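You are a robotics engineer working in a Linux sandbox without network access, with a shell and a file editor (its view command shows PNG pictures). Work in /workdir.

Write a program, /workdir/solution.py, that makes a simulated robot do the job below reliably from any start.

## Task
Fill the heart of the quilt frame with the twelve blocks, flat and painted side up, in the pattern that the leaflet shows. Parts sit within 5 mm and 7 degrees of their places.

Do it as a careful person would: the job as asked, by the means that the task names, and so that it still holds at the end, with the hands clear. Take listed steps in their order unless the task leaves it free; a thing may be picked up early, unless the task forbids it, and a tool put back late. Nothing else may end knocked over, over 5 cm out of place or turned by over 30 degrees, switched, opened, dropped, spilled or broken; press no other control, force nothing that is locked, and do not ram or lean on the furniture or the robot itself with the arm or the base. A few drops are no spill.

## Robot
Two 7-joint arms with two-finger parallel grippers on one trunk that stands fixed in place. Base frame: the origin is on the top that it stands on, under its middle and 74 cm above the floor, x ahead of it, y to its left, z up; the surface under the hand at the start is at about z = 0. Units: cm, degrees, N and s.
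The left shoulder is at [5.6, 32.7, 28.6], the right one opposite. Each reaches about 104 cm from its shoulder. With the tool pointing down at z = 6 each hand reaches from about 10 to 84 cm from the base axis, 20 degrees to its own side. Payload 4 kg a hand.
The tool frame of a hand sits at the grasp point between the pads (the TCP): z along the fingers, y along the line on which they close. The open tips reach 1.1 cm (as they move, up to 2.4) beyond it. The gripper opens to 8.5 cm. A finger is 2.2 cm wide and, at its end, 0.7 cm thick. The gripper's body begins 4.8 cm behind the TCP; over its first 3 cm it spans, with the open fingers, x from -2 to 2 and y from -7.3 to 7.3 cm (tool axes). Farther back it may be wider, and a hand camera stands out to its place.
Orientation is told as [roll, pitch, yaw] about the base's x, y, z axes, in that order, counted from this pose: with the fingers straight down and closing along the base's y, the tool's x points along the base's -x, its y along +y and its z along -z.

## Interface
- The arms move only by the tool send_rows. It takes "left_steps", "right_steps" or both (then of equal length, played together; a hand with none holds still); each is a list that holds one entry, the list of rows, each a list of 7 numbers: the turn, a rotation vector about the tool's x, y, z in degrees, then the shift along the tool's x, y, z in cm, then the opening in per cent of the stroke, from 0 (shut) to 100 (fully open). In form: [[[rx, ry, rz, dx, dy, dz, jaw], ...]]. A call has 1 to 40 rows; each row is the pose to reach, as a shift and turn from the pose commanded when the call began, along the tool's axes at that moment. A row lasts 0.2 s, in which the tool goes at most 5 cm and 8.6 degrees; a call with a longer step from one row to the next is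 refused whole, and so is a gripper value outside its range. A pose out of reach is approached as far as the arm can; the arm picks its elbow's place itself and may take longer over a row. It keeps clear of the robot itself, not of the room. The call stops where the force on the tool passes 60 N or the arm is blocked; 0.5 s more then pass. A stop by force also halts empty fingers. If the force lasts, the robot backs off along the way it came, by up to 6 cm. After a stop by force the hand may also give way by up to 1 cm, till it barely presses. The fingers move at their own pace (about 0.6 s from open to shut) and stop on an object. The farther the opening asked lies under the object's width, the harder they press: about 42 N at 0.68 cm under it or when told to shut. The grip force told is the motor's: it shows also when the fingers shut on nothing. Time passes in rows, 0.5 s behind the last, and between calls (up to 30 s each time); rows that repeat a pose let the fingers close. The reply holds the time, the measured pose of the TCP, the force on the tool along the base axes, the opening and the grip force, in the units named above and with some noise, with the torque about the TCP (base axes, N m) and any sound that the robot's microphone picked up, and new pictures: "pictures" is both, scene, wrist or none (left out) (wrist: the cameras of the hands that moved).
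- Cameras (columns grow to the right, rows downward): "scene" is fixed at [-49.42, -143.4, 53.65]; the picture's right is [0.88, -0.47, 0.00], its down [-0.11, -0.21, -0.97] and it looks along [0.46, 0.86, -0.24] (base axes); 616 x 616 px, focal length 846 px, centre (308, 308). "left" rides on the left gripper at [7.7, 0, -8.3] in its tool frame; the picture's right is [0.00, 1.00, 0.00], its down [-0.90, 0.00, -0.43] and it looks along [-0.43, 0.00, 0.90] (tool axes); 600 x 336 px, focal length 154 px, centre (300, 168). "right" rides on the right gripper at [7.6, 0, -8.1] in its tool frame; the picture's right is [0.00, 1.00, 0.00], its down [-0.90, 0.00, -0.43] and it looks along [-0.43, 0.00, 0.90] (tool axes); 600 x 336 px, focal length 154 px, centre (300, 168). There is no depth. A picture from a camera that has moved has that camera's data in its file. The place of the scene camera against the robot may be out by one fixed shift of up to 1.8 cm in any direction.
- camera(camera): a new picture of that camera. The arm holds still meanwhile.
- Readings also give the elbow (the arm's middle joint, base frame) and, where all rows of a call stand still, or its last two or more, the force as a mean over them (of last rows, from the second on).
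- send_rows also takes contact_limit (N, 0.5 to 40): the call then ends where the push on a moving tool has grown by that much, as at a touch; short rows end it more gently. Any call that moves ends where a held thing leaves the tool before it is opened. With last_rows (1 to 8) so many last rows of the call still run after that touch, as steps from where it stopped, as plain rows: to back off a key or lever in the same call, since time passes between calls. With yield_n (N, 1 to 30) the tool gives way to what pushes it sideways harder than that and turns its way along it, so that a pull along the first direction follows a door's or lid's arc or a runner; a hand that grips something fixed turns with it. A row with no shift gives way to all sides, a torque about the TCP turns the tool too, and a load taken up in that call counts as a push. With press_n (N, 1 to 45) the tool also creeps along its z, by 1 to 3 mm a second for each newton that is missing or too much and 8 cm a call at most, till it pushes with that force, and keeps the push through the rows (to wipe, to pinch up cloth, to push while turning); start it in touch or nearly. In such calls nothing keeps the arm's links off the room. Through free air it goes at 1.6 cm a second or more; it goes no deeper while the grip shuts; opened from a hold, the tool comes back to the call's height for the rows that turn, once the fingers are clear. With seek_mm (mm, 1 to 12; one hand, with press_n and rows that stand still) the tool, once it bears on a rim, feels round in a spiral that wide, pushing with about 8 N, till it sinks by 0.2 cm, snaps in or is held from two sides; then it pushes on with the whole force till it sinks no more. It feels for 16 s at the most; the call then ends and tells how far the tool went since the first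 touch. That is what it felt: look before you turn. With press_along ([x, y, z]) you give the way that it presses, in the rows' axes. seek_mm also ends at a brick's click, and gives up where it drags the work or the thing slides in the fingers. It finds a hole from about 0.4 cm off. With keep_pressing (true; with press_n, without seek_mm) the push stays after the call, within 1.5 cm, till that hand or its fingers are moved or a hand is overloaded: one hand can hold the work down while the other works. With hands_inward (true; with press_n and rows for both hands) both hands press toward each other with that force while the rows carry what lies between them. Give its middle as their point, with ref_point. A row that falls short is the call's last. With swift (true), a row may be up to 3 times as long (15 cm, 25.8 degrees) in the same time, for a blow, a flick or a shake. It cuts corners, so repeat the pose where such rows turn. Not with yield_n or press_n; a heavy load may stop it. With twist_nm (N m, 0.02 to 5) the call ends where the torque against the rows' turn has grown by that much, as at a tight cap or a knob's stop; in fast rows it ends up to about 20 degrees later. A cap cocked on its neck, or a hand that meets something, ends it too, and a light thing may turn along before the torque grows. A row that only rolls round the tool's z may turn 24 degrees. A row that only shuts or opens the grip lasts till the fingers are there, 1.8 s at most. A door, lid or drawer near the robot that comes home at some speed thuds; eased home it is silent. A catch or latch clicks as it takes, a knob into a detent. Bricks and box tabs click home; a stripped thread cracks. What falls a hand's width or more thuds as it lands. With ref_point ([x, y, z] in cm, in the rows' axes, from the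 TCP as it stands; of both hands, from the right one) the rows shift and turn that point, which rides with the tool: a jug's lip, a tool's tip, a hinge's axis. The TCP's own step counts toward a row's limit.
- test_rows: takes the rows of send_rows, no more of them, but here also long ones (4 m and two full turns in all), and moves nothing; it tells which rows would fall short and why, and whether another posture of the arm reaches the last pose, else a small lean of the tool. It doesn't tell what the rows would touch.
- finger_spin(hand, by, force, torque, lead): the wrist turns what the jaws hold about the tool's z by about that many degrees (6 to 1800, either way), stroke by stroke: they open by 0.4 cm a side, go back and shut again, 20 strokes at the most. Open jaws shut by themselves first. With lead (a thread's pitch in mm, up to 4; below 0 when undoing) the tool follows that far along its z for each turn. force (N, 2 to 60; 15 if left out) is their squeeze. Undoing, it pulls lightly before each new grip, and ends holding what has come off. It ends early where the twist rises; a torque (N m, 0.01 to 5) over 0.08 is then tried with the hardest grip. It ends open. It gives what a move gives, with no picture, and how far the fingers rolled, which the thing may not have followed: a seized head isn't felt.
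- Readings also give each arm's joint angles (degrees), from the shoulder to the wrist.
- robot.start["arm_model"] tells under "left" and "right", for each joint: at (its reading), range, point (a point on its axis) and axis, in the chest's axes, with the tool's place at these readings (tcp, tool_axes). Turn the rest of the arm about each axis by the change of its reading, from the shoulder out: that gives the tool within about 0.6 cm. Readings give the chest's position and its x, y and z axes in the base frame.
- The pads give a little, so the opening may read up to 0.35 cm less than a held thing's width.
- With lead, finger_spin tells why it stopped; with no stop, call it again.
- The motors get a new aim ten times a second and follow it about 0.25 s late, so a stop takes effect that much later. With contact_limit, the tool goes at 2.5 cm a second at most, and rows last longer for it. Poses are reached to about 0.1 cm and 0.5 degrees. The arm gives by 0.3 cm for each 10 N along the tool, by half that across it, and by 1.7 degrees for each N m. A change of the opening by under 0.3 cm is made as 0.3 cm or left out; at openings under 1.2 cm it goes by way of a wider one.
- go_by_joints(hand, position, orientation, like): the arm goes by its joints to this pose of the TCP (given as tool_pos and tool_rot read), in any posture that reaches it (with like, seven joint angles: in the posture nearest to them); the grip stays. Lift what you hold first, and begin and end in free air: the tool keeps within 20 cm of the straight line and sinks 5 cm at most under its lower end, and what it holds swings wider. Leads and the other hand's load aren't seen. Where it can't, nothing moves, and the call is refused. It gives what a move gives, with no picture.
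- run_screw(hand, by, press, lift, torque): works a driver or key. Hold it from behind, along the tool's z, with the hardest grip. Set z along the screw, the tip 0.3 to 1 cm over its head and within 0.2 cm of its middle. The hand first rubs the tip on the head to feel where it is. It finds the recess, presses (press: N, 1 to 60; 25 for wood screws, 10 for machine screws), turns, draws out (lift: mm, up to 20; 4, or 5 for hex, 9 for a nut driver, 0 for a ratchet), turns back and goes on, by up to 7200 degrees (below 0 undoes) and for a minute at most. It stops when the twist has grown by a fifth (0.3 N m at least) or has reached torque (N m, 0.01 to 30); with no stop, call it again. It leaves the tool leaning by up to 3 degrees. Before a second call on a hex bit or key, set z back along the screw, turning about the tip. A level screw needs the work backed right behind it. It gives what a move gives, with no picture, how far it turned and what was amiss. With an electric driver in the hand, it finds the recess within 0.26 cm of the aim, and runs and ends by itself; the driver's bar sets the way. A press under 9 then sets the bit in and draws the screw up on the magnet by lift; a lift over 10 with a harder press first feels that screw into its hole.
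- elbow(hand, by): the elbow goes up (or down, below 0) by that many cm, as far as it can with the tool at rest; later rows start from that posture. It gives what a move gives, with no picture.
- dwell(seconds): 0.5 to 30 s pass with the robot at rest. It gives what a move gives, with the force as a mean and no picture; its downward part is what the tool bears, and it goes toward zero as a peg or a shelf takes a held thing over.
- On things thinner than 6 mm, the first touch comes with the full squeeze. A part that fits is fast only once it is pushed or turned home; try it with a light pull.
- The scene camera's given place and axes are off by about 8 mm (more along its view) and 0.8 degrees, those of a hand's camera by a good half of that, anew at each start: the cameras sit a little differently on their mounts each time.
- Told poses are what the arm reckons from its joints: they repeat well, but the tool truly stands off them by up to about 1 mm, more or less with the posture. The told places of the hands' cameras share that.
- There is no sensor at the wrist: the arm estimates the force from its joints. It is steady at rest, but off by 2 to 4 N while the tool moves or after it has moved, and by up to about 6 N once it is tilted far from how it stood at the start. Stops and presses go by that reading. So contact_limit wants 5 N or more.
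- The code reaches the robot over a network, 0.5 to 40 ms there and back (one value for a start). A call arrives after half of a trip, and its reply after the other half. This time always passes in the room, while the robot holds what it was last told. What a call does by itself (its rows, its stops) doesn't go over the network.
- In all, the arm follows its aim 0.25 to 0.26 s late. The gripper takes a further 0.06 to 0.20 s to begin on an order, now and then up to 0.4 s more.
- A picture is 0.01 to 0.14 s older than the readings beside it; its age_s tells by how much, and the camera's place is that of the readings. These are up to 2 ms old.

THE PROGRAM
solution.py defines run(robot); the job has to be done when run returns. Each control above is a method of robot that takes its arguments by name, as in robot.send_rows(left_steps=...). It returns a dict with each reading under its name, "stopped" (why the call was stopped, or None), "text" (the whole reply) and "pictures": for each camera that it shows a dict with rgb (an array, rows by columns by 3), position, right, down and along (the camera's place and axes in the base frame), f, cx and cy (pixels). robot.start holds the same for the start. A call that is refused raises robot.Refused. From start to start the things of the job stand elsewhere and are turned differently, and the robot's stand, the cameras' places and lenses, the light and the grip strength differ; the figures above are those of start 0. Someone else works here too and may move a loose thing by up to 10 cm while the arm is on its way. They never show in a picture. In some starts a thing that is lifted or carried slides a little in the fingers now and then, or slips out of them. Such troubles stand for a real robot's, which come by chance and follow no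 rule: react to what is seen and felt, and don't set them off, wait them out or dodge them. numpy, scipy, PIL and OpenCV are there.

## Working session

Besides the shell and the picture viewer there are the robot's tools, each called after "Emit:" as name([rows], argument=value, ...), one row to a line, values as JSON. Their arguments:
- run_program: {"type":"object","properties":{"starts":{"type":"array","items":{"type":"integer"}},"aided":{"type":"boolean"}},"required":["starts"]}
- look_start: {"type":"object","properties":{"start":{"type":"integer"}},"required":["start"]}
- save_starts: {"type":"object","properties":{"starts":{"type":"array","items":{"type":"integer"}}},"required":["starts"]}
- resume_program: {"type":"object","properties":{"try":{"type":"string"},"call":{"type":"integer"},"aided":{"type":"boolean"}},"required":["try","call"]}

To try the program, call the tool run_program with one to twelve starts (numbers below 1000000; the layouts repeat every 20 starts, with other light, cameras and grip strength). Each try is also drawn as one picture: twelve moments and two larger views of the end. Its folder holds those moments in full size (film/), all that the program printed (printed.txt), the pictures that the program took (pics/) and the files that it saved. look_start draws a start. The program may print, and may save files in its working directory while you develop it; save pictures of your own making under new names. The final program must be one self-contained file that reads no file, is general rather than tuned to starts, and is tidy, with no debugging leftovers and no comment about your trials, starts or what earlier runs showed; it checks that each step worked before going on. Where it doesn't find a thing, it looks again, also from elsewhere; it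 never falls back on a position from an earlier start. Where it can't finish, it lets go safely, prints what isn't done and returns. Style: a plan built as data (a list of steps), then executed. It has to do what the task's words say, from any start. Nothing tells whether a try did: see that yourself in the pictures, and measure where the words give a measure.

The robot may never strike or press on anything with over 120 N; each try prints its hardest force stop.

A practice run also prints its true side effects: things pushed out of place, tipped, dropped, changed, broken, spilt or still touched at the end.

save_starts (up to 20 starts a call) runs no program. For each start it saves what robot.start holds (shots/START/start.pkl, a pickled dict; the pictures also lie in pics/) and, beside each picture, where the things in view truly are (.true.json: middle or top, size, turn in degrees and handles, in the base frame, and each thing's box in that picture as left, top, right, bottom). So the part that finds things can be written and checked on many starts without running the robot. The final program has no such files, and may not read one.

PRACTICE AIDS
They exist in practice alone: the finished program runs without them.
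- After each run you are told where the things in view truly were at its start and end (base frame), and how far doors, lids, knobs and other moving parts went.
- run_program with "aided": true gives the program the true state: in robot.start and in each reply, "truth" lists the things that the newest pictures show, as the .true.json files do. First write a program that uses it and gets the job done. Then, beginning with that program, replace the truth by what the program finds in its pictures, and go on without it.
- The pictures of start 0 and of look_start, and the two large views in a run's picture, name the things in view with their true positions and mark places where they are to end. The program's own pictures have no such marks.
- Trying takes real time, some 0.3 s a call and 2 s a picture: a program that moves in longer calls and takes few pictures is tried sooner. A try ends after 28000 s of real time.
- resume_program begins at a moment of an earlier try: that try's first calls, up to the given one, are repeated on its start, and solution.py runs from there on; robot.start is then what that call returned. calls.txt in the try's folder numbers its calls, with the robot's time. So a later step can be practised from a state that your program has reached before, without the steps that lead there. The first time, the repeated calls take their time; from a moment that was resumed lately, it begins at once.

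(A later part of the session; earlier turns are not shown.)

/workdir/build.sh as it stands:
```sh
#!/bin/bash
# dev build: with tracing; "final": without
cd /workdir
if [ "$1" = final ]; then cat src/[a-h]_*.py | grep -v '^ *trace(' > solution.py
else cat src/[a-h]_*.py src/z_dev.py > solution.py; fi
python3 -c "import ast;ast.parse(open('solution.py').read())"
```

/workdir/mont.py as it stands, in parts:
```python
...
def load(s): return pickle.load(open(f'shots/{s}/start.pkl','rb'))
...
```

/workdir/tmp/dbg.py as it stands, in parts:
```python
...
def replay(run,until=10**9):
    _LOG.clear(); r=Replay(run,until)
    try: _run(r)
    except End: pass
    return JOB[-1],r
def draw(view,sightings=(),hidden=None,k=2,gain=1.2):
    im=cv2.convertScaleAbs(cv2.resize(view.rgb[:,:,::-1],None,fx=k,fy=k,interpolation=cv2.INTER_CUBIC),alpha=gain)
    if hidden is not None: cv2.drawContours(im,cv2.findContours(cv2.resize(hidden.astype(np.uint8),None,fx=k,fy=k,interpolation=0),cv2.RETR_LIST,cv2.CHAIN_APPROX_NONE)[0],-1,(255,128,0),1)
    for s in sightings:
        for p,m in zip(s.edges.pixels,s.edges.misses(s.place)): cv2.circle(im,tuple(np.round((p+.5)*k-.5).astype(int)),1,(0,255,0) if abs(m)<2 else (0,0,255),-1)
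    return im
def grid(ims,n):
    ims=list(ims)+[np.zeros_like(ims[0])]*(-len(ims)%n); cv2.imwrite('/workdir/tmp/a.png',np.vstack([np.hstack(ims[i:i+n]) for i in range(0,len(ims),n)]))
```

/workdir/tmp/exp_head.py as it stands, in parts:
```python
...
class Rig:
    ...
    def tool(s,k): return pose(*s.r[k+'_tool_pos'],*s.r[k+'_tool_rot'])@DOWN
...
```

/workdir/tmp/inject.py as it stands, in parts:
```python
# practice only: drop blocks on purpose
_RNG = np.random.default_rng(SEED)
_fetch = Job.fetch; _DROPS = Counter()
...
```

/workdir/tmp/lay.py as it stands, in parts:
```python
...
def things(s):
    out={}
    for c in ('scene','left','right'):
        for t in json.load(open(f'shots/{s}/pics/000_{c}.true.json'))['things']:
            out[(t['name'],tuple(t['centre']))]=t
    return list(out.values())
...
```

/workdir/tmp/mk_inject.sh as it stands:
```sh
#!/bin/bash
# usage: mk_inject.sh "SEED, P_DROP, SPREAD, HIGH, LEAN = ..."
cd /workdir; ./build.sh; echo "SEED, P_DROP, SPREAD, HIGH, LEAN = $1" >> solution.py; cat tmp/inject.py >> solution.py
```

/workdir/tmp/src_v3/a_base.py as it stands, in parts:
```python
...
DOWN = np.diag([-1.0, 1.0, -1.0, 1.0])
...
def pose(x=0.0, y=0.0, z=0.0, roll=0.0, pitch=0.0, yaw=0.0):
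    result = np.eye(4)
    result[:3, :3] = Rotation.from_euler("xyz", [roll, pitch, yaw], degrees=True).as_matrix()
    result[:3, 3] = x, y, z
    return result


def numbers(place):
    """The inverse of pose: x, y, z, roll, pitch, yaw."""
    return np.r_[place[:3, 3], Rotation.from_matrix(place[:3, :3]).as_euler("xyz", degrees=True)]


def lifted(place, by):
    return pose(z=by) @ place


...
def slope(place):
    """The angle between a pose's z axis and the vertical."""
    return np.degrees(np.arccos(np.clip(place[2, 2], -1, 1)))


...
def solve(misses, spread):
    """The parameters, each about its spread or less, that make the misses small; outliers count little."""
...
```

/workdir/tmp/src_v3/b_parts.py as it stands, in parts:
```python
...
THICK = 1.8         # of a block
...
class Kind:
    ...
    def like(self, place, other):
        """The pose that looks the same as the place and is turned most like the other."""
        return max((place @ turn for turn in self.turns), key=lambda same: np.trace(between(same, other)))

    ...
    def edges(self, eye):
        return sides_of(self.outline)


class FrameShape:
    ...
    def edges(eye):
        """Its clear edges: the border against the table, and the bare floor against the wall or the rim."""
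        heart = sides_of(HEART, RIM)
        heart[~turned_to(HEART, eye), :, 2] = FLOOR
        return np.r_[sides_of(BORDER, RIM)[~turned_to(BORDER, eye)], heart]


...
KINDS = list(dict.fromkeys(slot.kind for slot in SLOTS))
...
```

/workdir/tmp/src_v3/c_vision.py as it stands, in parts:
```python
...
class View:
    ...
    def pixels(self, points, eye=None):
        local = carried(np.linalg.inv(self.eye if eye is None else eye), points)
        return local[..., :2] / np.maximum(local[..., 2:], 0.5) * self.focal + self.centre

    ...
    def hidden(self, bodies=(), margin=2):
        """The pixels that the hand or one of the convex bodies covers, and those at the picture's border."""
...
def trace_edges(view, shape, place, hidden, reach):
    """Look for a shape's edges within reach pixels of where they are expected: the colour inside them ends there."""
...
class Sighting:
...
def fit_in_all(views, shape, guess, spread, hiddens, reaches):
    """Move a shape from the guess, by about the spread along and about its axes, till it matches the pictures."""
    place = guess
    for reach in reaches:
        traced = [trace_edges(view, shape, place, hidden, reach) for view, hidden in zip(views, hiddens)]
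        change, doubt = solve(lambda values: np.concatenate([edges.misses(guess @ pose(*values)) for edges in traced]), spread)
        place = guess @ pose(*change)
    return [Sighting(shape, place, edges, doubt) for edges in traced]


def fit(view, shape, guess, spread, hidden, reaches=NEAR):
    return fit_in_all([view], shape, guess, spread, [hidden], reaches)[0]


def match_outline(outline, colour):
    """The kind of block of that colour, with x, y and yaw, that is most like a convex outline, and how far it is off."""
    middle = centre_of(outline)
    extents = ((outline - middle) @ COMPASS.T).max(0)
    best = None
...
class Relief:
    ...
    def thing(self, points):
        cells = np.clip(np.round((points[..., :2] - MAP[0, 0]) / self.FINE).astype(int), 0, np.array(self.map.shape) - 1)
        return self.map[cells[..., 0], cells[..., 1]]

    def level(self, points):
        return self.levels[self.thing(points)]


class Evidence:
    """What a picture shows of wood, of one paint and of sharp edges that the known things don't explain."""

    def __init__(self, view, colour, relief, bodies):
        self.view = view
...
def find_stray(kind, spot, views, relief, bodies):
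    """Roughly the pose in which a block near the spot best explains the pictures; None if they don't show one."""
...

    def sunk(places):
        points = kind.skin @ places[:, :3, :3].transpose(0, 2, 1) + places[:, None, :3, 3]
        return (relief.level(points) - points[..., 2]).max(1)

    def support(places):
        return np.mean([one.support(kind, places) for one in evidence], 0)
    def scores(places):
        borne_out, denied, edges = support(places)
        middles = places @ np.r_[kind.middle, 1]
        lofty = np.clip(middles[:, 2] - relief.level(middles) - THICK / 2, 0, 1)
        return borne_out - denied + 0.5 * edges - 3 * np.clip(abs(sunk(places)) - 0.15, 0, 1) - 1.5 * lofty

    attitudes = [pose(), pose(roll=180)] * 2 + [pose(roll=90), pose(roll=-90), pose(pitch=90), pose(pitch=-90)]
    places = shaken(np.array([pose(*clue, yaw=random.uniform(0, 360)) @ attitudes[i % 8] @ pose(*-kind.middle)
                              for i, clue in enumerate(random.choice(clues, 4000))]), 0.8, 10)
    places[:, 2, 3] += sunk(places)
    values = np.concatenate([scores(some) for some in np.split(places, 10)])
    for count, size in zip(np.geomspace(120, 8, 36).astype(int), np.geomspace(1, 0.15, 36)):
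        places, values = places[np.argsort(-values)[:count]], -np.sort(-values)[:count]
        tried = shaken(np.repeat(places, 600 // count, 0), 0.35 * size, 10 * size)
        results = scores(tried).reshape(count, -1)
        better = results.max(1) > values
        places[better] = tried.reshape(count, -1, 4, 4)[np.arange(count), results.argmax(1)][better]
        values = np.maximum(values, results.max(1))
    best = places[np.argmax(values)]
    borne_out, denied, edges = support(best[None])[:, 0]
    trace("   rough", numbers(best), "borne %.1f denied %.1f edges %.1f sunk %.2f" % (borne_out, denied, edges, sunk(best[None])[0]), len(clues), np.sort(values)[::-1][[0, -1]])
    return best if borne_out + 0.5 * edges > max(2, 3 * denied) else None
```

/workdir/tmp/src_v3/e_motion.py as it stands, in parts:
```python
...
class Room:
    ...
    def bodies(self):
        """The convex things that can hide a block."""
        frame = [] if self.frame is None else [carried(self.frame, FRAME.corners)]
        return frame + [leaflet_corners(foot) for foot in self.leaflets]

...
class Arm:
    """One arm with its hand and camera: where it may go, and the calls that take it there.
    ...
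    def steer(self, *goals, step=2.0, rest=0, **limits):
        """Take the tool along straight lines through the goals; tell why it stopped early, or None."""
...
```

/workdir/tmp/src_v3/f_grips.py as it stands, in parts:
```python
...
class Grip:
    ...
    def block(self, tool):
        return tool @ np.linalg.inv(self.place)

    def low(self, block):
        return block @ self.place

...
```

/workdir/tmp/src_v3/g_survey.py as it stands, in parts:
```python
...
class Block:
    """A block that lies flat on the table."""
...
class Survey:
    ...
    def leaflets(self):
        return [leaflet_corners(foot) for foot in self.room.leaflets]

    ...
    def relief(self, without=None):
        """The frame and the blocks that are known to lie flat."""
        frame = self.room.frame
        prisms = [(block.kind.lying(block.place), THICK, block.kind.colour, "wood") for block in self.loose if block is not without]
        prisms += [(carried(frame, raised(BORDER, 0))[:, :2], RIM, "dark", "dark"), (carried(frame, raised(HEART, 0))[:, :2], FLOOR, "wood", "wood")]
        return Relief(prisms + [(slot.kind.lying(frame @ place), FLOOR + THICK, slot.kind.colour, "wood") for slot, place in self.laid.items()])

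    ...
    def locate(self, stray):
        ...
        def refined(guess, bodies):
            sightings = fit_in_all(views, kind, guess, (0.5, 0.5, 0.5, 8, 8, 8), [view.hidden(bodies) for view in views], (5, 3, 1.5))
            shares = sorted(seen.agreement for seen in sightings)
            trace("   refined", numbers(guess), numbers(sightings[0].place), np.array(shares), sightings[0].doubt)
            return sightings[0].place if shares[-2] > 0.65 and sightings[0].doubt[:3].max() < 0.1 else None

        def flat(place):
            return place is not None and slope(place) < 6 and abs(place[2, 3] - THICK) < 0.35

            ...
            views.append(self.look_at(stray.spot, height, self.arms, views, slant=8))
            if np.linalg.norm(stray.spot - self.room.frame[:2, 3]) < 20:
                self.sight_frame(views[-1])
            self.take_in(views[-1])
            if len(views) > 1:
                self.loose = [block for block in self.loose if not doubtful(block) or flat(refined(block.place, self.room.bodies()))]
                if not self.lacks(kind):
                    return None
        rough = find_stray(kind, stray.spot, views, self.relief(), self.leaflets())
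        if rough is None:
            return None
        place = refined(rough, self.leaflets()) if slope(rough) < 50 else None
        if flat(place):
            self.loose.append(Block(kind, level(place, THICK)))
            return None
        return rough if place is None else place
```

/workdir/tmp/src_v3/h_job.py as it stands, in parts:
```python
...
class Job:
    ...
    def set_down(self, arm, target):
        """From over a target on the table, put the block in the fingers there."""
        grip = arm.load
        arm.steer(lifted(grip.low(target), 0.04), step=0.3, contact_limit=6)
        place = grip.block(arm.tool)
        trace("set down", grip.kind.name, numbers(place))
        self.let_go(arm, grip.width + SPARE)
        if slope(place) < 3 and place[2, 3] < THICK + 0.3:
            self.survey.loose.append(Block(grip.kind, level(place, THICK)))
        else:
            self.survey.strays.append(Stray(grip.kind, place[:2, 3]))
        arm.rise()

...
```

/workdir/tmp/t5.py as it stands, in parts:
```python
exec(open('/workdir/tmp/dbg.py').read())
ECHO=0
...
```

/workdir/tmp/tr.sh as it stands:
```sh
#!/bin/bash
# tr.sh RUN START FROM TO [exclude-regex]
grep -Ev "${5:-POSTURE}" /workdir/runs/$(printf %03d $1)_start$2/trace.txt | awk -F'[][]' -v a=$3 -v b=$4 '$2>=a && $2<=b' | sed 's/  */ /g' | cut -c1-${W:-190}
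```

View /workdir/runs/016_start30/film.png

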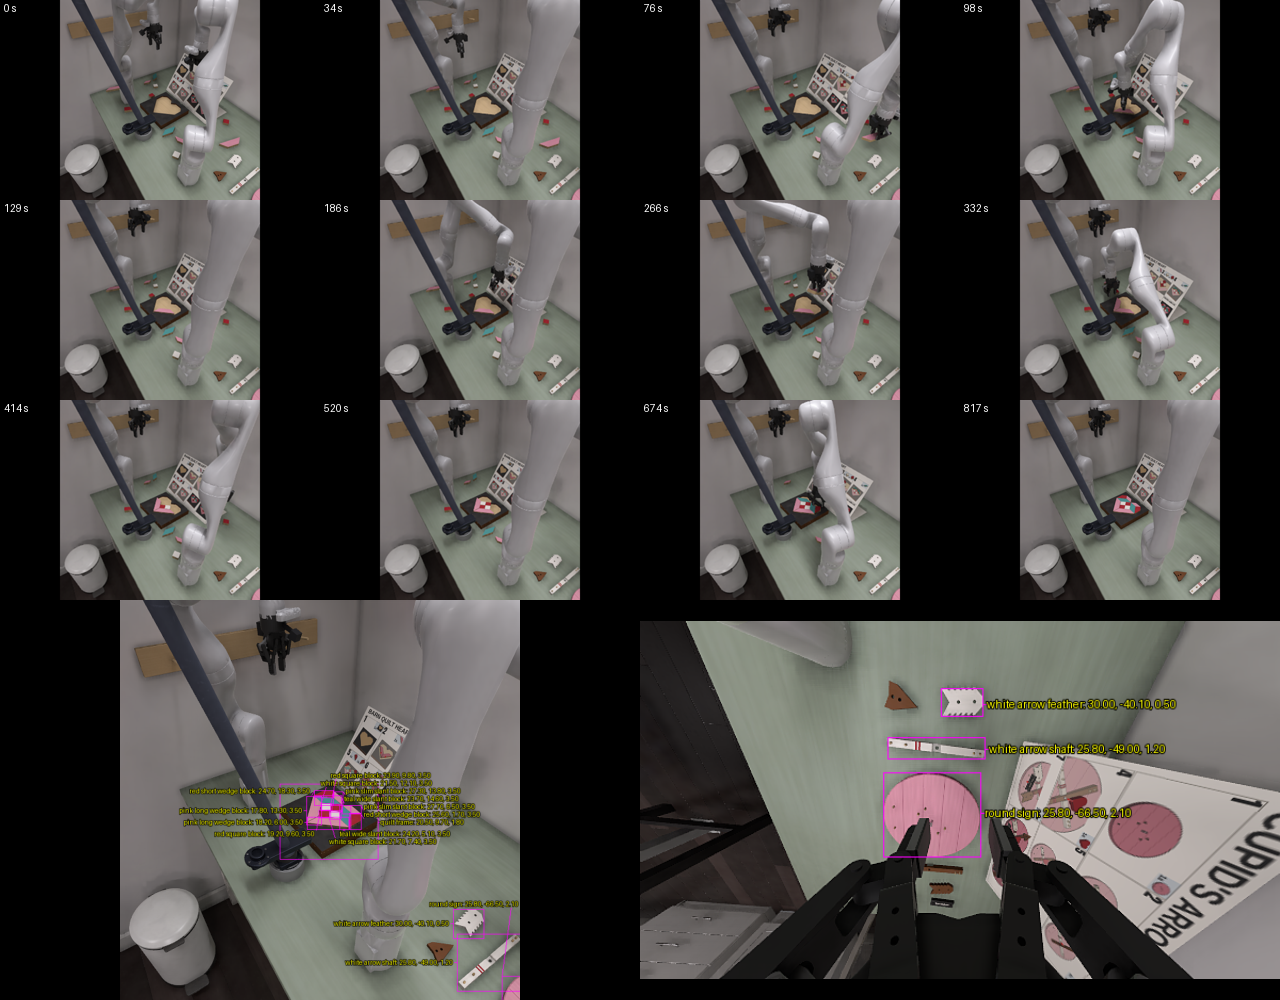

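```bash
cd /workdir && tmp/tr.sh 16 24 98 150 'POSTURE|laid'; echo ======; tmp/tr.sh 16 30 130 150 'POSTURE|laid'; echo =====; tmp/tr.sh 16 35 80 100 'POSTURE|laid';  echo =====; tmp/tr.sh 16 39 142 160 'POSTURE|laid'; echo; tmp/tr.sh 16 39 305 325 'POSTURE|laid'
```

```text
[100] frame [ 0.02 0.02 -0.01 -0.06 0.03 -0.02] doubt [0.01 0. 0.03] agree 1.00 261
[100] fetch white square left lean 0 cost 84 [-149. -43. -106. 126. -54. 55. 115.] [-130. -33. -153. 110. -22. 42. 125.]
[103] block white square [ 36.82 41.14 140.93] off [-0.08 -0.14 -0.29] agree 1.00 35 doubt [0.02 0.01 0.64]
[106] gripped 3.31 [ 0.01 0.03 -0.01 0. -0.1 0.13]
[107] STOPPED send_rows stopped in row 4 (left hand): the held thing left the tool; the commanded pose is now the measured one
[107] SLIPPED the white square block has left the fingers [36.85 41.12]
[111] refined [ 36.94 40.87 1.8 -0. -0. 135.45] [ 37. 40.59 2.25 0.62 1.16 135.79] [1. 1.] [0.02 0.01 0.04 1.31 1.01 0.57]
[113] refined [ 37.04 40.83 1.8 -0. 0. -133.78] [ 36.96 40.64 2.19 -0.93 -0.43 -134.09] [0.91 0.93 1. ] [0.01 0.01 0.03 1.05 0.89 0.52]
[113] rough [ 36.99 40.82 1.78 0.61 0.41 -45.26] borne 11.0 denied 0.0 edges 15.8 sunk 0.05 11942 [18.93 18.87]
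[113] refined [ 36.99 40.82 1.78 0.61 0.41 -45.26] [ 36.96 40.64 2.19 -0.42 0.93 -44.11] [0.91 0.93 1. ] [0.01 0.01 0.03 0.89 1.06 0.52]
[113] stray white square [36.85 41.12] [ 36.96 40.64 2.19 -0.42 0.93 -44.11]
[113] retrieve left width 3.2741125496954275 lean 1 to [ 37.2 26. 4.4 0. 0. -90. ] cost 69
[118] gripped 3.31 [-0.02 -0. -0.01 -0.17 -0.22 0.1 ]
[121] TEXT left hand out of reach, approached as far as the arm can: row 16 (row 16: joint 6, 7 at its end (1 is at the shoulder); short by 0.4 cm and 5.0 degrees)
[121] set down white square [ 37.12 26.17 3.08 0.4 -0.1 -109.3 ]
[126] frame [-0.06 0.41 -0.07 -0.03 0.04 0.32] doubt [0.04 0.04 0.17] agree 0.96 69
[128] frame [ 0.22 -0.11 -0.1 0.02 0.07 0.12] doubt [0.07 0.04 0.08] agree 1.00 83
[128] refined [37.2 26.57 1.81 -0. 0. -1.15] [37.21 26.64 1.91 1.33 -0.8 -1.24] [0.53 1. ] [0.01 0.02 0.03 1.46 1.18 0.54]
[130] frame [-0.05 -0.17 -0.07 -0.06 0.04 -0.16] doubt [0.02 0.01 0.05] agree 1.00 151
[130] refined [ 37. 26.63 1.81 -0. -0. 179.11] [ 37.19 26.61 1.93 0.01 1.41 178.82] [0.46 0.55 1. ] [0.01 0.01 0.02 0.94 1.04 0.42]
[130] rough [37.14 26.67 1.8 1.2 0.98 88.91] borne 10.3 denied 0.3 edges 15.6 sunk 0.05 3056 [17.8 17.64]
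[130] refined [37.14 26.67 1.8 1.2 0.98 88.91] [37.19 26.61 1.93 -1.37 0.02 88.82] [0.46 0.55 1. ] [0.01 0.01 0.02 1.04 0.94 0.42]
[130] stray white square [37.12 26.17] [37.14 26.67 1.8 1.2 0.98 88.91]
[130] retrieve left width 3.2741125496954275 lean 2 to [22.4 5.6 4.4 0. 0. 0. ] cost 92
[134] gripped 3.31 [-0. 0.03 0.02 -0.21 -0.01 0.29]
[137] set down white square [22.39 5.59 1.82 0. 0. -0.1 ]
[140] fetch white square right lean 0 cost 54 [ 67. 31. -0. 109. 0. 39. 113.] [51. 44. -0. 82. 0. 54. 84.]
[144] block white square [22.23 5.6 -0.08] off [-0.16 0.01 0.02] agree 0.91 35 doubt [0.02 0.01 0.68]
[147] gripped 3.31 [0.02 0.01 0.04 0.1 0. 0.12]
[150] frame [-0.12 -0.16 0. -0.04 0.04 -0.22] doubt [0. 0. 0.02] agree 1.00 238
[150] load [ 0.02 -0. 0.04 0.01 0.29 -0.05] agree 0.96 25
======
[132] block red square [21.35 26.69 4.17] off [ 0.08 -0.01 0.47] agree 1.00 34 doubt [0.01 0.02 0.63]
[135] gripped 2.26 [ 0. -0.01 -0. 0. -0.2 0.07]
[137] TROUBLE the fingers shut to 2.26 cm on the red square block
[140] frame [ 0.03 0.09 -0.02 0.04 -0.08 -0.04] doubt [0.03 0.01 0.09] agree 1.00 98
[142] frame [ 0.02 -0.1 -0.07 -0.07 0.06 0.08] doubt [0. 0. 0.03] agree 1.00 293
[142] refined [ 26.46 28.46 1.79 -0. -0. -99.13] [ 26.51 28.52 1.64 -0.29 -0.44 -99.17] [1. 1.] [0.01 0.01 0.03 1.46 0.71 0.48]
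[142] stray red square [21.35 26.69] None
[142] fetch red square right lean 0 cost 55 [71. 57. 0. 54. 0. 69. 9.] [ 73. 34. 0. 104. 0. 42. 66.]
[144] block red square [ 26.51 28.46 -99.1 ] off [-0.01 0.05 0.04] agree 1.00 34 doubt [0.02 0.01 0.63]
[147] gripped 3.33 [ 0.03 -0. 0.02 -0. -0.2 -0.1 ]
[150] frame [-0.01 0.09 0. 0.01 -0.02 -0.04] doubt [0. 0. 0.02] agree 1.00 222
[150] load [ 0.05 -0. 0.07 0. 1. -0.04] agree 1.00 25
=====
[82] block white square [ 50.62 -12.1 158.46] off [ 0. -0.11 -2.89] agree 1.00 35 doubt [0.02 0.01 0.6 ]
[85] gripped 2.31 [-0.02 0.02 0.02 0.1 0.1 -0.24]
[87] TROUBLE the fingers shut to 2.31 cm on the white square block
[92] refined [ 45.29 -20.62 1.81 0. 0. 47.14] [ 45.33 -20.62 1.89 1.17 2.59 46.88] [1. 1.] [0.02 0.01 0.04 1.63 0.88 0.66]
[92] stray white square [ 50.62 -12.1 ] None
[92] fetch white square right lean 0 cost 49 [ 17. 31. -0. 111. 0. 39. 30.] [58. 42. -0. 86. 0. 52. 61.]
[94] block white square [ 45.33 -20.64 47.67] off [ 0.01 -0.05 0.52] agree 1.00 35 doubt [0.01 0.01 0.57]
[97] gripped 3.33 [-0.01 -0.04 0.03 0. -0.2 -0.23]
[100] frame [ 0.13 0.02 -0. -0.12 0.01 0.02] doubt [0.01 0. 0.02] agree 1.00 307
[100] load [ 0.04 0. -0.07 0.01 0.62 0.07] agree 1.00 27
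=====
[143] block red square [ 23.73 -10.46 62.53] off [0.03 0.07 0.01] agree 0.97 33 doubt [0.02 0.02 0.82]
[146] gripped 2.23 [-0. -0.02 0.02 0. 0.2 0.13]
[148] TROUBLE the fingers shut to 2.23 cm on the red square block
[153] refined [ 15.71 -14.3 1.79 -0. -0. 103.63] [ 15.74 -14.31 1.86 -1.76 -2.34 103.49] [1. 1.] [0.01 0.01 0.03 0.76 0.75 0.41]
[153] stray red square [ 23.73 -10.46] None
[153] fetch red square left lean 0 cost 51 [78. 37. 0. 96. 0. 46. 88.] [ 60. 28. 31. 120. -24. 37. 115.]
[155] block red square [ 15.75 -14.31 103.85] off [-0.02 -0.03 0.22] agree 1.00 33 doubt [0.01 0.02 0.75]
[158] gripped 3.31 [ 0. 0.05 -0.03 -0.1 -0.1 -0.15]

[306] block pink slim slant [ 19.08 -25.64 63.74] off [-0.14 -0.06 0.19] agree 0.92 38 doubt [0.03 0.01 0.36]
[309] gripped 2.33 [-0.02 -0.01 0.02 0. 0.1 0.14]
[312] frame [-0. -0.21 -0.03 0. 0.08 -0.22] doubt [0.5 0.01 0.1 ] agree 1.00 86
[312] frame [-0. -0.21 -0.03 0. 0.08 -0.22] doubt [0.5 0.01 0.1 ] agree 1.00 86
[314] frame [-0.31 0.16 -0.08 -0.03 0.1 0.51] doubt [0.01 0.01 0.04] agree 1.00 201
[314] TROUBLE the frame is not where it was
[316] set down pink slim slant [ 32. -10.04 1.83 -0. 0.1 90.1 ]
[319] fetch pink slim slant left lean 0 cost 50 [59. 39. -0. 92. 0. 49. 31.] [ 29. 27. -0. 118. 0. 35. 54.]
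[321] block pink slim slant [ 31.96 -10.02 90.4 ] off [0.03 0.04 0.3 ] agree 0.95 38 doubt [0.03 0.01 0.35]
[324] gripped 2.33 [ 0.05 0.02 -0.01 0.1 0. 0.1 ]
```

```bash
cd /workdir && cat tmp/dbg.py; cat tmp/calls.py
```

```text
import pickle,sys,glob
src=''.join(open(f).read() for f in sorted(glob.glob('/workdir/src/[a-h]_*.py')))+open('/workdir/src/z_dev.py').read()
exec(src)
class End(BaseException): pass
class Replay:
    class Refused(Exception): pass
    def __init__(s,run,until=10**9,strict=False):
        s.start,s.log=pickle.load(open(glob.glob(f'/workdir/runs/{int(run):03d}_*/log.pkl' if isinstance(run,int) else f'/workdir/runs/{run[0]:03d}_start{run[1]}/log.pkl')[0],'rb')); s.i=0; s.until=until
    def reply(s,i):
        rep=dict(s.log[i][2]); rep['pictures']={k:{**p,'rgb':cv2.imdecode(p['rgb'],1)} for k,p in rep['pictures'].items()}; return rep
    def __getattr__(s,name):
        def call(**kw):
            if s.i>=min(len(s.log),s.until): raise End
            n,k,rep=s.log[s.i]
            if n!=name: print('DIVERGED at',s.i,n,name); raise End
            s.i+=1; _LOG.append(0)
            if isinstance(rep,str): raise s.Refused(rep)
            return s.reply(s.i-1)
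        return call
JOB=[]; _init=Job.__init__
def init(s,r): _init(s,r); JOB.append(s)
Job.__init__=init
def replay(run,until=10**9):
    _LOG.clear(); r=Replay(run,until)
    try: _run(r)
    except End: pass
    return JOB[-1],r
def draw(view,sightings=(),hidden=None,k=2,gain=1.2):
    im=cv2.convertScaleAbs(cv2.resize(view.rgb[:,:,::-1],None,fx=k,fy=k,interpolation=cv2.INTER_CUBIC),alpha=gain)
    if hidden is not None: cv2.drawContours(im,cv2.findContours(cv2.resize(hidden.astype(np.uint8),None,fx=k,fy=k,interpolation=0),cv2.RETR_LIST,cv2.CHAIN_APPROX_NONE)[0],-1,(255,128,0),1)
    for s in sightings:
        for p,m in zip(s.edges.pixels,s.edges.misses(s.place)): cv2.circle(im,tuple(np.round((p+.5)*k-.5).astype(int)),1,(0,255,0) if abs(m)<2 else (0,0,255),-1)
    return im
def grid(ims,n):
    ims=list(ims)+[np.zeros_like(ims[0])]*(-len(ims)%n); cv2.imwrite('/workdir/tmp/a.png',np.vstack([np.hstack(ims[i:i+n]) for i in range(0,len(ims),n)]))
import pickle,sys,numpy as np
np.set_printoptions(precision=2,suppress=True,linewidth=220)
run,start,a,b=map(int,sys.argv[1:5])
st,log=pickle.load(open(f'/workdir/runs/{run:03d}_start{start}/log.pkl','rb'))
for i in range(a,min(b,len(log))):
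    n,kw,rep=log[i]
    if isinstance(rep,str): print(i,n,'REFUSED',rep[:100]); continue
    side=kw.get('hand') or kw.get('camera') or ('left' if 'left_steps' in kw else 'right')
    if n=='camera': print(i,n,side); continue
    extra=''
    if n=='send_rows': rows=kw[side+'_steps'][0]; extra=f"{len(rows)} rows jaw {rows[-1][6]*0.0852:.2f} lim {kw.get('contact_limit')}"
    print(i,n,side,rep['time'],rep[side+'_tool_pos'],rep[side+'_tool_rot'],'F',rep[side+'_wrist_force'],'w',rep[side+'_gripper_width'],rep[side+'_gripper_force'],extra,(rep['stopped'] or '')[:70])
```

```bash
cd /workdir && export OMP_NUM_THREADS=1 OPENBLAS_NUM_THREADS=1 && cat > tmp/q.py <<'E'
exec(open('/workdir/tmp/dbg.py').read())
import sys
VIEWS=[]
_look=Arm.look
def look(s):
    v=_look(s); VIEWS.append(v); return v
Arm.look=look
job,r=replay((16,24),131)
kind=[k for k in KINDS if k.name=='white square'][0]
ims=[]
def crop(im,v,p,k,h=40):
    c=np.round(v.pixels(p)*k).astype(int); im=cv2.copyMakeBorder(im,h*k,h*k,h*k,h*k,0)
    return im[c[1]:c[1]+2*h*k,c[0]:c[0]+2*h*k]
for vs,guess in ((VIEWS[-6:-3],pose(37.04,40.83,1.8,yaw=-133.78)),(VIEWS[-3:],pose(37,26.63,1.8,yaw=179.11))):
    ss=fit_in_all(vs,kind,guess,(0.5,0.5,0.5,8,8,8),[v.hidden(job.room.bodies()) for v in vs],(5,3,1.5))
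    print(numbers(ss[0].place),[s.agreement for s in ss])
    for v,s in zip(vs,ss):
        one=fit(v,kind,guess,(0.3,0.3,0.02,0.01,0.01,4),v.hidden(job.room.bodies()))
        print('  single',numbers(one.place),one.agreement, numbers(v.tool@DOWN), numbers(v.camera.error))
        ims.append(crop(draw(v,[s],k=5,gain=1),v,guess[:3,3],5))
grid(ims,3)
E
python3 tmp/q.py
```

```text
[  36.96   40.64    2.19   -0.93   -0.43 -134.09] [np.float64(0.9117647058823529), np.float64(1.0), np.float64(0.9285714285714286)]
  single [  36.89   40.66    1.81   -0.     -0.   -134.08] 1.0 [  38.31   31.28   15.     -0.19   -0.13 -135.12] [-0.34  0.23  0.08  0.63  0.11 -0.37]
  single [  36.94   40.87    1.81   -0.      0.   -134.44] 1.0 [ 32.72  34.01  14.08  -0.05  -0.03 135.11] [-0.34  0.23  0.08  0.63  0.11 -0.37]
  single [  37.03   40.83    1.8    -0.      0.   -133.83] 1.0 [35.4  39.63 12.98  0.23 -0.18 44.73] [-0.34  0.23  0.08  0.63  0.11 -0.37]
[ 37.19  26.61   1.93   0.01   1.41 178.82] [np.float64(0.5454545454545454), np.float64(1.0), np.float64(0.4594594594594595)]
  single [ 37.24  26.78   1.81   0.     0.   178.94] 1.0 [35.81 36.04 15.07 -0.23  0.12 44.88] [-0.34  0.23  0.08  0.63  0.11 -0.37]
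  single [ 37.2   26.57   1.81   0.    -0.   178.84] 1.0 [ 47.    27.56  13.99  -0.     0.16 -44.77] [-0.34  0.23  0.08  0.63  0.11 -0.37]
  single [ 37.    26.63   1.81  -0.    -0.   179.1 ] 1.0 [  38.63   16.34   12.97    0.08    0.1  -134.8 ] [-0.34  0.23  0.08  0.63  0.11 -0.37]
```

View /workdir/tmp/a.png

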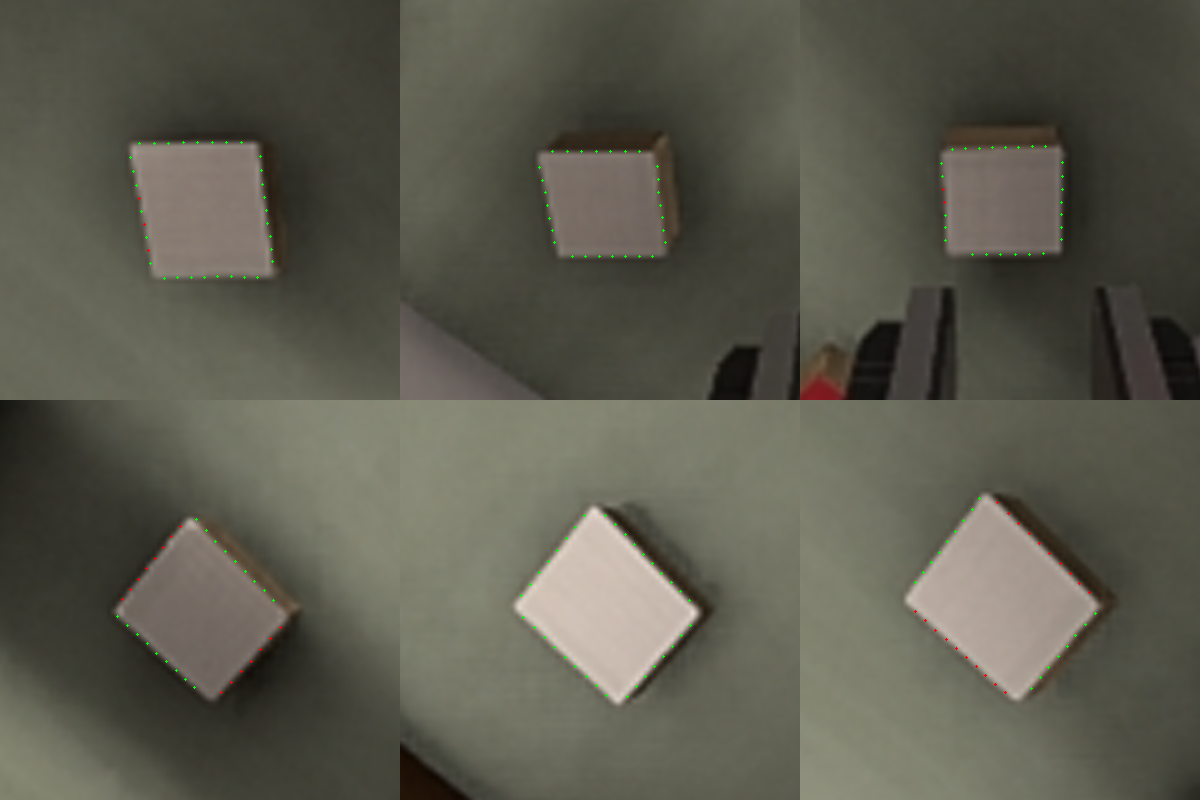

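```bash
cd /workdir && python3 - <<'E'
import re
def sub(path, old, new, count=1):
    s=open(path).read(); assert s.count(old)>=1, (path, old); assert count!=1 or s.count(old)==1, (path, old, s.count(old)); open(path,'w').write(s.replace(old,new))
sub('src/c_vision.py','''    """Move a shape from the guess, by about the spread along and about its axes, till it matches the pictures."""
    place = guess
    for reach in reaches:
        traced = [trace_edges(view, shape, place, hidden, reach) for view, hidden in zip(views, hiddens)]
        change, doubt = solve(lambda values: np.concatenate([edges.misses(guess @ pose(*values)) for edges in traced]), spread)
        place = guess @ pose(*change)
    return [Sighting(shape, place, edges, doubt) for edges in traced]
''','''    """Move a shape from the guess, by about the spread along and about its axes, till it matches the pictures.

    Each picture may have it a little elsewhere, since the arm stands off its told pose.
    """
    def places(values):
        place, offsets = guess @ pose(*values[:6]), values[6:].reshape(-1, 2)
        return [pose(*offset) @ place for offset in offsets - offsets.mean(0)]

    def misses(values):
        return np.concatenate([edges.misses(place) for edges, place in zip(traced, places(values))])

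    change = np.zeros(6 + 2 * len(views))
    for reach in reaches:
        traced = [trace_edges(view, shape, place, hidden, reach) for view, place, hidden in zip(views, places(change), hiddens)]
        change, doubt = solve(misses, [*spread] + [0.05] * 2 * len(views))
    return [Sighting(shape, place, edges, doubt[:6]) for edges, place in zip(traced, places(change))]
''')
sub('src/c_vision.py','''        return self.levels[self.thing(points)]
''','''        return self.levels[self.thing(points)]

    def sunk(self, kind, places):
        """How far a block in each pose would have to rise to rest on these things."""
        points = kind.skin @ places[:, :3, :3].transpose(0, 2, 1) + places[:, None, :3, 3]
        return (self.level(points) - points[..., 2]).max(1)
''')
sub('src/c_vision.py','''    def sunk(places):
        points = kind.skin @ places[:, :3, :3].transpose(0, 2, 1) + places[:, None, :3, 3]
        return (relief.level(points) - points[..., 2]).max(1)

''','')
sub('src/c_vision.py','abs(sunk(places))','abs(relief.sunk(kind, places))')
sub('src/c_vision.py','+= sunk(places)','+= relief.sunk(kind, places)')
sub('src/c_vision.py','sunk(best[None])','relief.sunk(kind, best[None])')
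sub('src/g_survey.py','''            return sightings[0].place if shares[-2] > 0.65 and sightings[0].doubt[:3].max() < 0.1 else None
''','''            return sightings[-1].place if shares[-2] > 0.65 and sightings[-1].doubt[:3].max() < 0.15 else None
''')
sub('src/g_survey.py','abs(place[2, 3] - THICK) < 0.35','abs(place[2, 3] - THICK) < 0.7')
sub('src/g_survey.py','''        rough = find_stray(kind, stray.spot, views, self.relief(), self.leaflets())
        if rough is None:
            return None
        place = refined(rough, self.leaflets()) if slope(rough) < 50 else None
        if flat(place):
            self.loose.append(Block(kind, level(place, THICK)))
            return None
        return rough if place is None else place
''','''        relief = self.relief()
        place = find_stray(kind, stray.spot, views, relief, self.leaflets())
        if place is not None and slope(place) < 50 and (fine := refined(place, self.leaflets())) is not None:
            sunk = relief.sunk(kind, fine[None])[0]
            place = lifted(fine, sunk) if abs(sunk) < 0.6 else fine
        if flat(place):
            self.loose.append(Block(kind, level(place, THICK)))
            return None
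        return place
''')
sub('src/h_job.py','''        grip = arm.load
        arm.steer(lifted(grip.low(target), 0.04), step=0.3, contact_limit=6)
''','''        grip = arm.load
        arm.steer(lifted(grip.low(grip.kind.like(target, grip.block(arm.tool))), 0.04), step=0.3, contact_limit=6)
''')
E
export OMP_NUM_THREADS=1 OPENBLAS_NUM_THREADS=1; sed -i 's/^job,r=replay((16,24),131)/job,r=replay((16,24),113)/; s/for vs,guess in .*/for vs,guess in ((VIEWS[-3:],pose(37.04,40.83,1.8,yaw=-133.78)),):/' tmp/q.py; sed -i 's/^import sys/ECHO=0/' tmp/q.py; python3 tmp/q.py; tail -5 tmp/q.py >/dev/null
```

```text
DIVERGED at 111 go_by_joints send_rows
[  36.9    41.05    2.03   -0.77    0.63 -132.77] [np.float64(0.8571428571428571), np.float64(1.0), np.float64(1.0)]
  single [  36.82   41.14    1.81   -0.      0.   -129.31] 1.0 [ 36.81  41.03   9.28  -0.1    0.08 141.36] [-0.34  0.23  0.08  0.63  0.11 -0.37]
  single [  36.89   40.66    1.81   -0.     -0.   -134.08] 1.0 [  38.31   31.28   15.     -0.19   -0.13 -135.12] [-0.34  0.23  0.08  0.63  0.11 -0.37]
  single [  36.94   40.87    1.81   -0.      0.   -134.44] 1.0 [ 32.72  34.01  14.08  -0.05  -0.03 135.11] [-0.34  0.23  0.08  0.63  0.11 -0.37]
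```

```bash
cd /workdir && sed -i 's/^_RNG = np.random.default_rng(SEED)/_RNG = None/' tmp/inject.py && cat >> tmp/inject.py <<'E'
_run0 = run
def run(robot):
    global _RNG
    _RNG = np.random.default_rng([SEED, int(abs(robot.start["pictures"]["left"]["rgb"].astype(int).sum()))])
    _run0(robot)
E
tmp/mk_inject.sh "1, 0.6, 4, 2, 8" && python3 -c "
import pickle
st,log=pickle.load(open('/workdir/runs/015_start22/log.pkl','rb'))
t=st['truth']; print(type(t), (t['things'] if isinstance(t,dict) else t)[:2])"
```

```text
<class 'list'> [{'name': 'quilt frame', 'centre': [24.6, 2.3, 1.8], 'size': [24.0, 22.0, 3.5], 'yaw': 79.0, 'tilt': 0, 'foot_top_z': [0.0, 3.5]}, {'name': 'pink long wedge block', 'centre': [41.9, -24.7, 0.9], 'size': [13.1, 3.3, 1.8], 'yaw': 90.0, 'tilt': 0, 'foot_top_z': [0.0, 1.8]}]
```

Emit:
run_program(starts=[1,5,7], aided=true)

```text
start 1: the program ran to its end; ended at 671 s after 312 calls; force stops 0; side effects: none; picture: runs/017_start1/film.png
truly, at the start (base frame, cm): quilt frame middle [39.6, 3.1, 1.8], turned 92.0 degrees; pink long wedge block middle [36.7, -14.7, 0.9], turned 17.0 degrees; pink long wedge block middle [43.5, 25.8, 0.9], turned 6.0 degrees; teal wide slant block middle [34.3, 35.7, 0.9], turned 3.0 degrees; teal wide slant block middle [18.0, -36.6, 0.9], turned -10.0 degrees; red short wedge block middle [37.0, -31.5, 0.9], turned -86.0 degrees; red short wedge block middle [25.3, 25.8, 0.9], turned -157.0 degrees; pink slim slant block middle [23.7, -15.8, 0.9], turned 84.0 degrees; pink slim slant block middle [51.0, 35.2, 0.9], turned 167.0 degrees; red square block middle [8.6, 23.5, 0.9], turned 176.0 degrees; white square block middle [30.0, -23.9, 0.9], turned -135.0 degrees;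 white square block middle [58.5, 38.9, 0.9], turned -79.0 degrees; red square block middle [42.8, -23.4, 0.9], turned -157.0 degrees; leaflet middle [62.9, 3.7, 13.3], turned -91.0 degrees
truly, at the end (base frame, cm): quilt frame middle [39.6, 3.1, 1.8], turned 92.0 degrees; pink long wedge block middle [42.1, -0.6, 3.5], turned 47.0 degrees; pink long wedge block middle [42.0, 6.7, 3.5], turned 137.0 degrees; teal wide slant block middle [33.8, -1.2, 4.4], turned -30.0 degrees; teal wide slant block middle [36.0, 7.7, 3.5], turned -132.0 degrees; red short wedge block middle [37.0, -31.5, 0.9], turned -86.0 degrees; red short wedge block middle [25.3, 25.8, 0.9], turned -157.0 degrees; pink slim slant block middle [23.7, -15.8, 0.9], turned 84.0 degrees; pink slim slant block middle [51.0, 35.2, 0.9], turned 167.0 degrees; red square block middle [36.1, 2.9, 3.5], turned 47.0 degrees; white square block middle [38.4, 5.4, 3.5], turned -133.0 degrees; white square block middle [38.6, 0.6, 3.5], turned -132.0 degrees; red square block middle [40.9, 3.0, 3.5], turned -42.0 degrees; white arrow shaft middle [35.8, -54.0, 1.2], turned 0.0 degrees; white arrow feather middle [40.0, -45.1, 0.5], turned 8.0 degrees; brown arrow head middle [28.9, -46.3, 0.5], turned -15.0 degrees
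Could not lay the left teal wide slant block: there is no free spot for the teal wide slant block.
Not done: lay the left teal wide slant block; lay the right red short wedge block; lay the left red short wedge block; lay the right pink slim slant block; lay the left pink slim slant block; check the pattern.
cpu 52

start 5: the program ran to its end; ended at 3563 s after 1319 calls; force stops 0; side effects: none; picture: runs/017_start5/film.png
truly, at the start (base frame, cm): quilt frame middle [27.5, 30.5, 1.8], turned -92.0 degrees; pink long wedge block middle [36.8, 8.2, 0.9], turned -85.0 degrees; pink long wedge block middle [32.5, 48.6, 0.9], turned -174.0 degrees; teal wide slant block middle [34.2, 61.4, 0.9], turned 96.0 degrees; teal wide slant block middle [21.7, 8.8, 0.9], turned -176.0 degrees; red short wedge block middle [37.9, -7.5, 0.9], turned 12.0 degrees; red short wedge block middle [4.7, 65.4, 0.9], turned -124.0 degrees; pink slim slant block middle [24.7, -3.7, 0.9], turned -106.0 degrees; pink slim slant block middle [42.6, 58.2, 0.9], turned -158.0 degrees; red square block middle [17.5, 54.8, 0.9], turned -97.0 degrees; white square block middle [42.7, 0.2, 0.9], turned -81.0 degrees; white square block middle [24.0, 63.9, 0.9], turned -146.0 degrees; red square block middle [25.8, -14.4, 0.9], turned -101.0 degrees; leaflet middle [56.6, 28.7, 13.3], turned -93.0 degrees; white arrow feather middle [35.0, -20.1, 0.5], turned 8.0 degrees; brown arrow head middle [23.9, -21.3, 0.5], turned -15.0 degrees
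truly, at the end (base frame, cm): quilt frame middle [27.5, 30.5, 1.8], turned -92.0 degrees; pink long wedge block middle [25.1, 27.0, 3.5], turned -47.0 degrees; pink long wedge block middle [25.3, 34.3, 3.5], turned -136.0 degrees; teal wide slant block middle [31.2, 35.1, 3.5], turned 133.0 degrees; teal wide slant block middle [31.1, 25.7, 3.5], turned -136.0 degrees; red short wedge block middle [32.3, 22.2, 3.5], turned -136.0 degrees; pink slim slant block middle [24.7, -3.7, 0.9], turned -106.0 degrees; pink slim slant block middle [44.4, -18.4, 1.2], turned 39.0 degrees; red square block middle [31.0, 30.4, 3.5], turned -136.0 degrees; white square block middle [28.6, 28.1, 3.5], turned 44.0 degrees; white square block middle [28.7, 32.9, 3.5], turned -47.0 degrees; red square block middle [26.3, 30.6, 3.5], turned 43.0 degrees; leaflet middle [56.6, 28.7, 13.3], turned -93.0 degrees; round sign middle [30.8, -46.5, 2.1], turned -90.0 degrees; brown arrow shaft middle [30.8, -64.0, 1.2], turned 0.0 degrees
Could not lay the right pink slim slant block: it doesn't come to lie in its slot.
Not done: lay the right pink slim slant block; lay the left pink slim slant block; check the pattern.
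cpu 343

start 7: the program ran to its end; ended at 1117 s after 495 calls; force stops 0; side effects: none; picture: runs/017_start7/film.png
truly, at the start (base frame, cm): quilt frame middle [16.0, 55.8, 1.8], turned -177.0 degrees; pink long wedge block middle [53.8, 11.9, 0.9], turned -100.0 degrees; pink long wedge block middle [43.1, 56.8, 0.9], turned 173.0 degrees; teal wide slant block middle [59.8, 79.3, 0.9], turned 5.0 degrees; teal wide slant block middle [41.0, 12.7, 0.9], turned 71.0 degrees; red short wedge block middle [31.0, 3.4, 0.9], turned -87.0 degrees; red short wedge block middle [44.9, 41.4, 0.9], turned 88.0 degrees; pink slim slant block middle [24.8, 24.6, 0.9], turned -11.0 degrees; pink slim slant block middle [16.7, 73.5, 0.9], turned 50.0 degrees; red square block middle [34.5, 67.0, 0.9], turned 7.0 degrees; white square block middle [32.3, 22.7, 0.9], turned -85.0 degrees; white square block middle [31.8, 75.0, 0.9], turned -5.0 degrees; red square block middle [38.6, 29.9, 0.9], turned 104.0 degrees; white arrow feather middle [40.0, -5.1, 0.5], turned 8.0 degrees; brown arrow head middle [28.9, -6.3, 0.5], turned -15.0 degrees; white arrow shaft middle [35.8, -14.0, 1.2], turned 0.0 degrees
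truly, at the end (base frame, cm): quilt frame middle [16.0, 55.8, 1.8], turned -177.0 degrees; pink long wedge block middle [12.2, 58.0, 3.5], turned -132.0 degrees; pink long wedge block middle [19.4, 58.4, 3.5], turned 138.0 degrees; teal wide slant block middle [20.8, 52.5, 3.5], turned 47.0 degrees; teal wide slant block middle [11.5, 52.1, 3.5], turned 138.0 degrees; red short wedge block middle [24.6, 51.5, 3.5], turned -132.0 degrees; red short wedge block middle [8.0, 50.6, 3.5], turned 138.0 degrees; pink slim slant block middle [20.0, 48.9, 3.5], turned 3.0 degrees; pink slim slant block middle [12.8, 48.6, 3.5], turned -176.0 degrees; red square block middle [16.2, 52.4, 3.5], turned -132.0 degrees; white square block middle [18.4, 54.8, 3.5], turned 48.0 degrees; white square block middle [13.7, 54.6, 3.5], turned 138.0 degrees; red square block middle [15.9, 57.1, 3.5], turned -132.0 degrees; brown arrow shaft middle [35.8, -49.0, 1.2], turned 0.0 degrees; round sign middle [35.8, -31.5, 2.1], turned -90.0 degrees; leaflet middle [63.2, -31.5, 13.3], turned -90.0 degrees
All twelve blocks lie in the heart.
cpu 75
```

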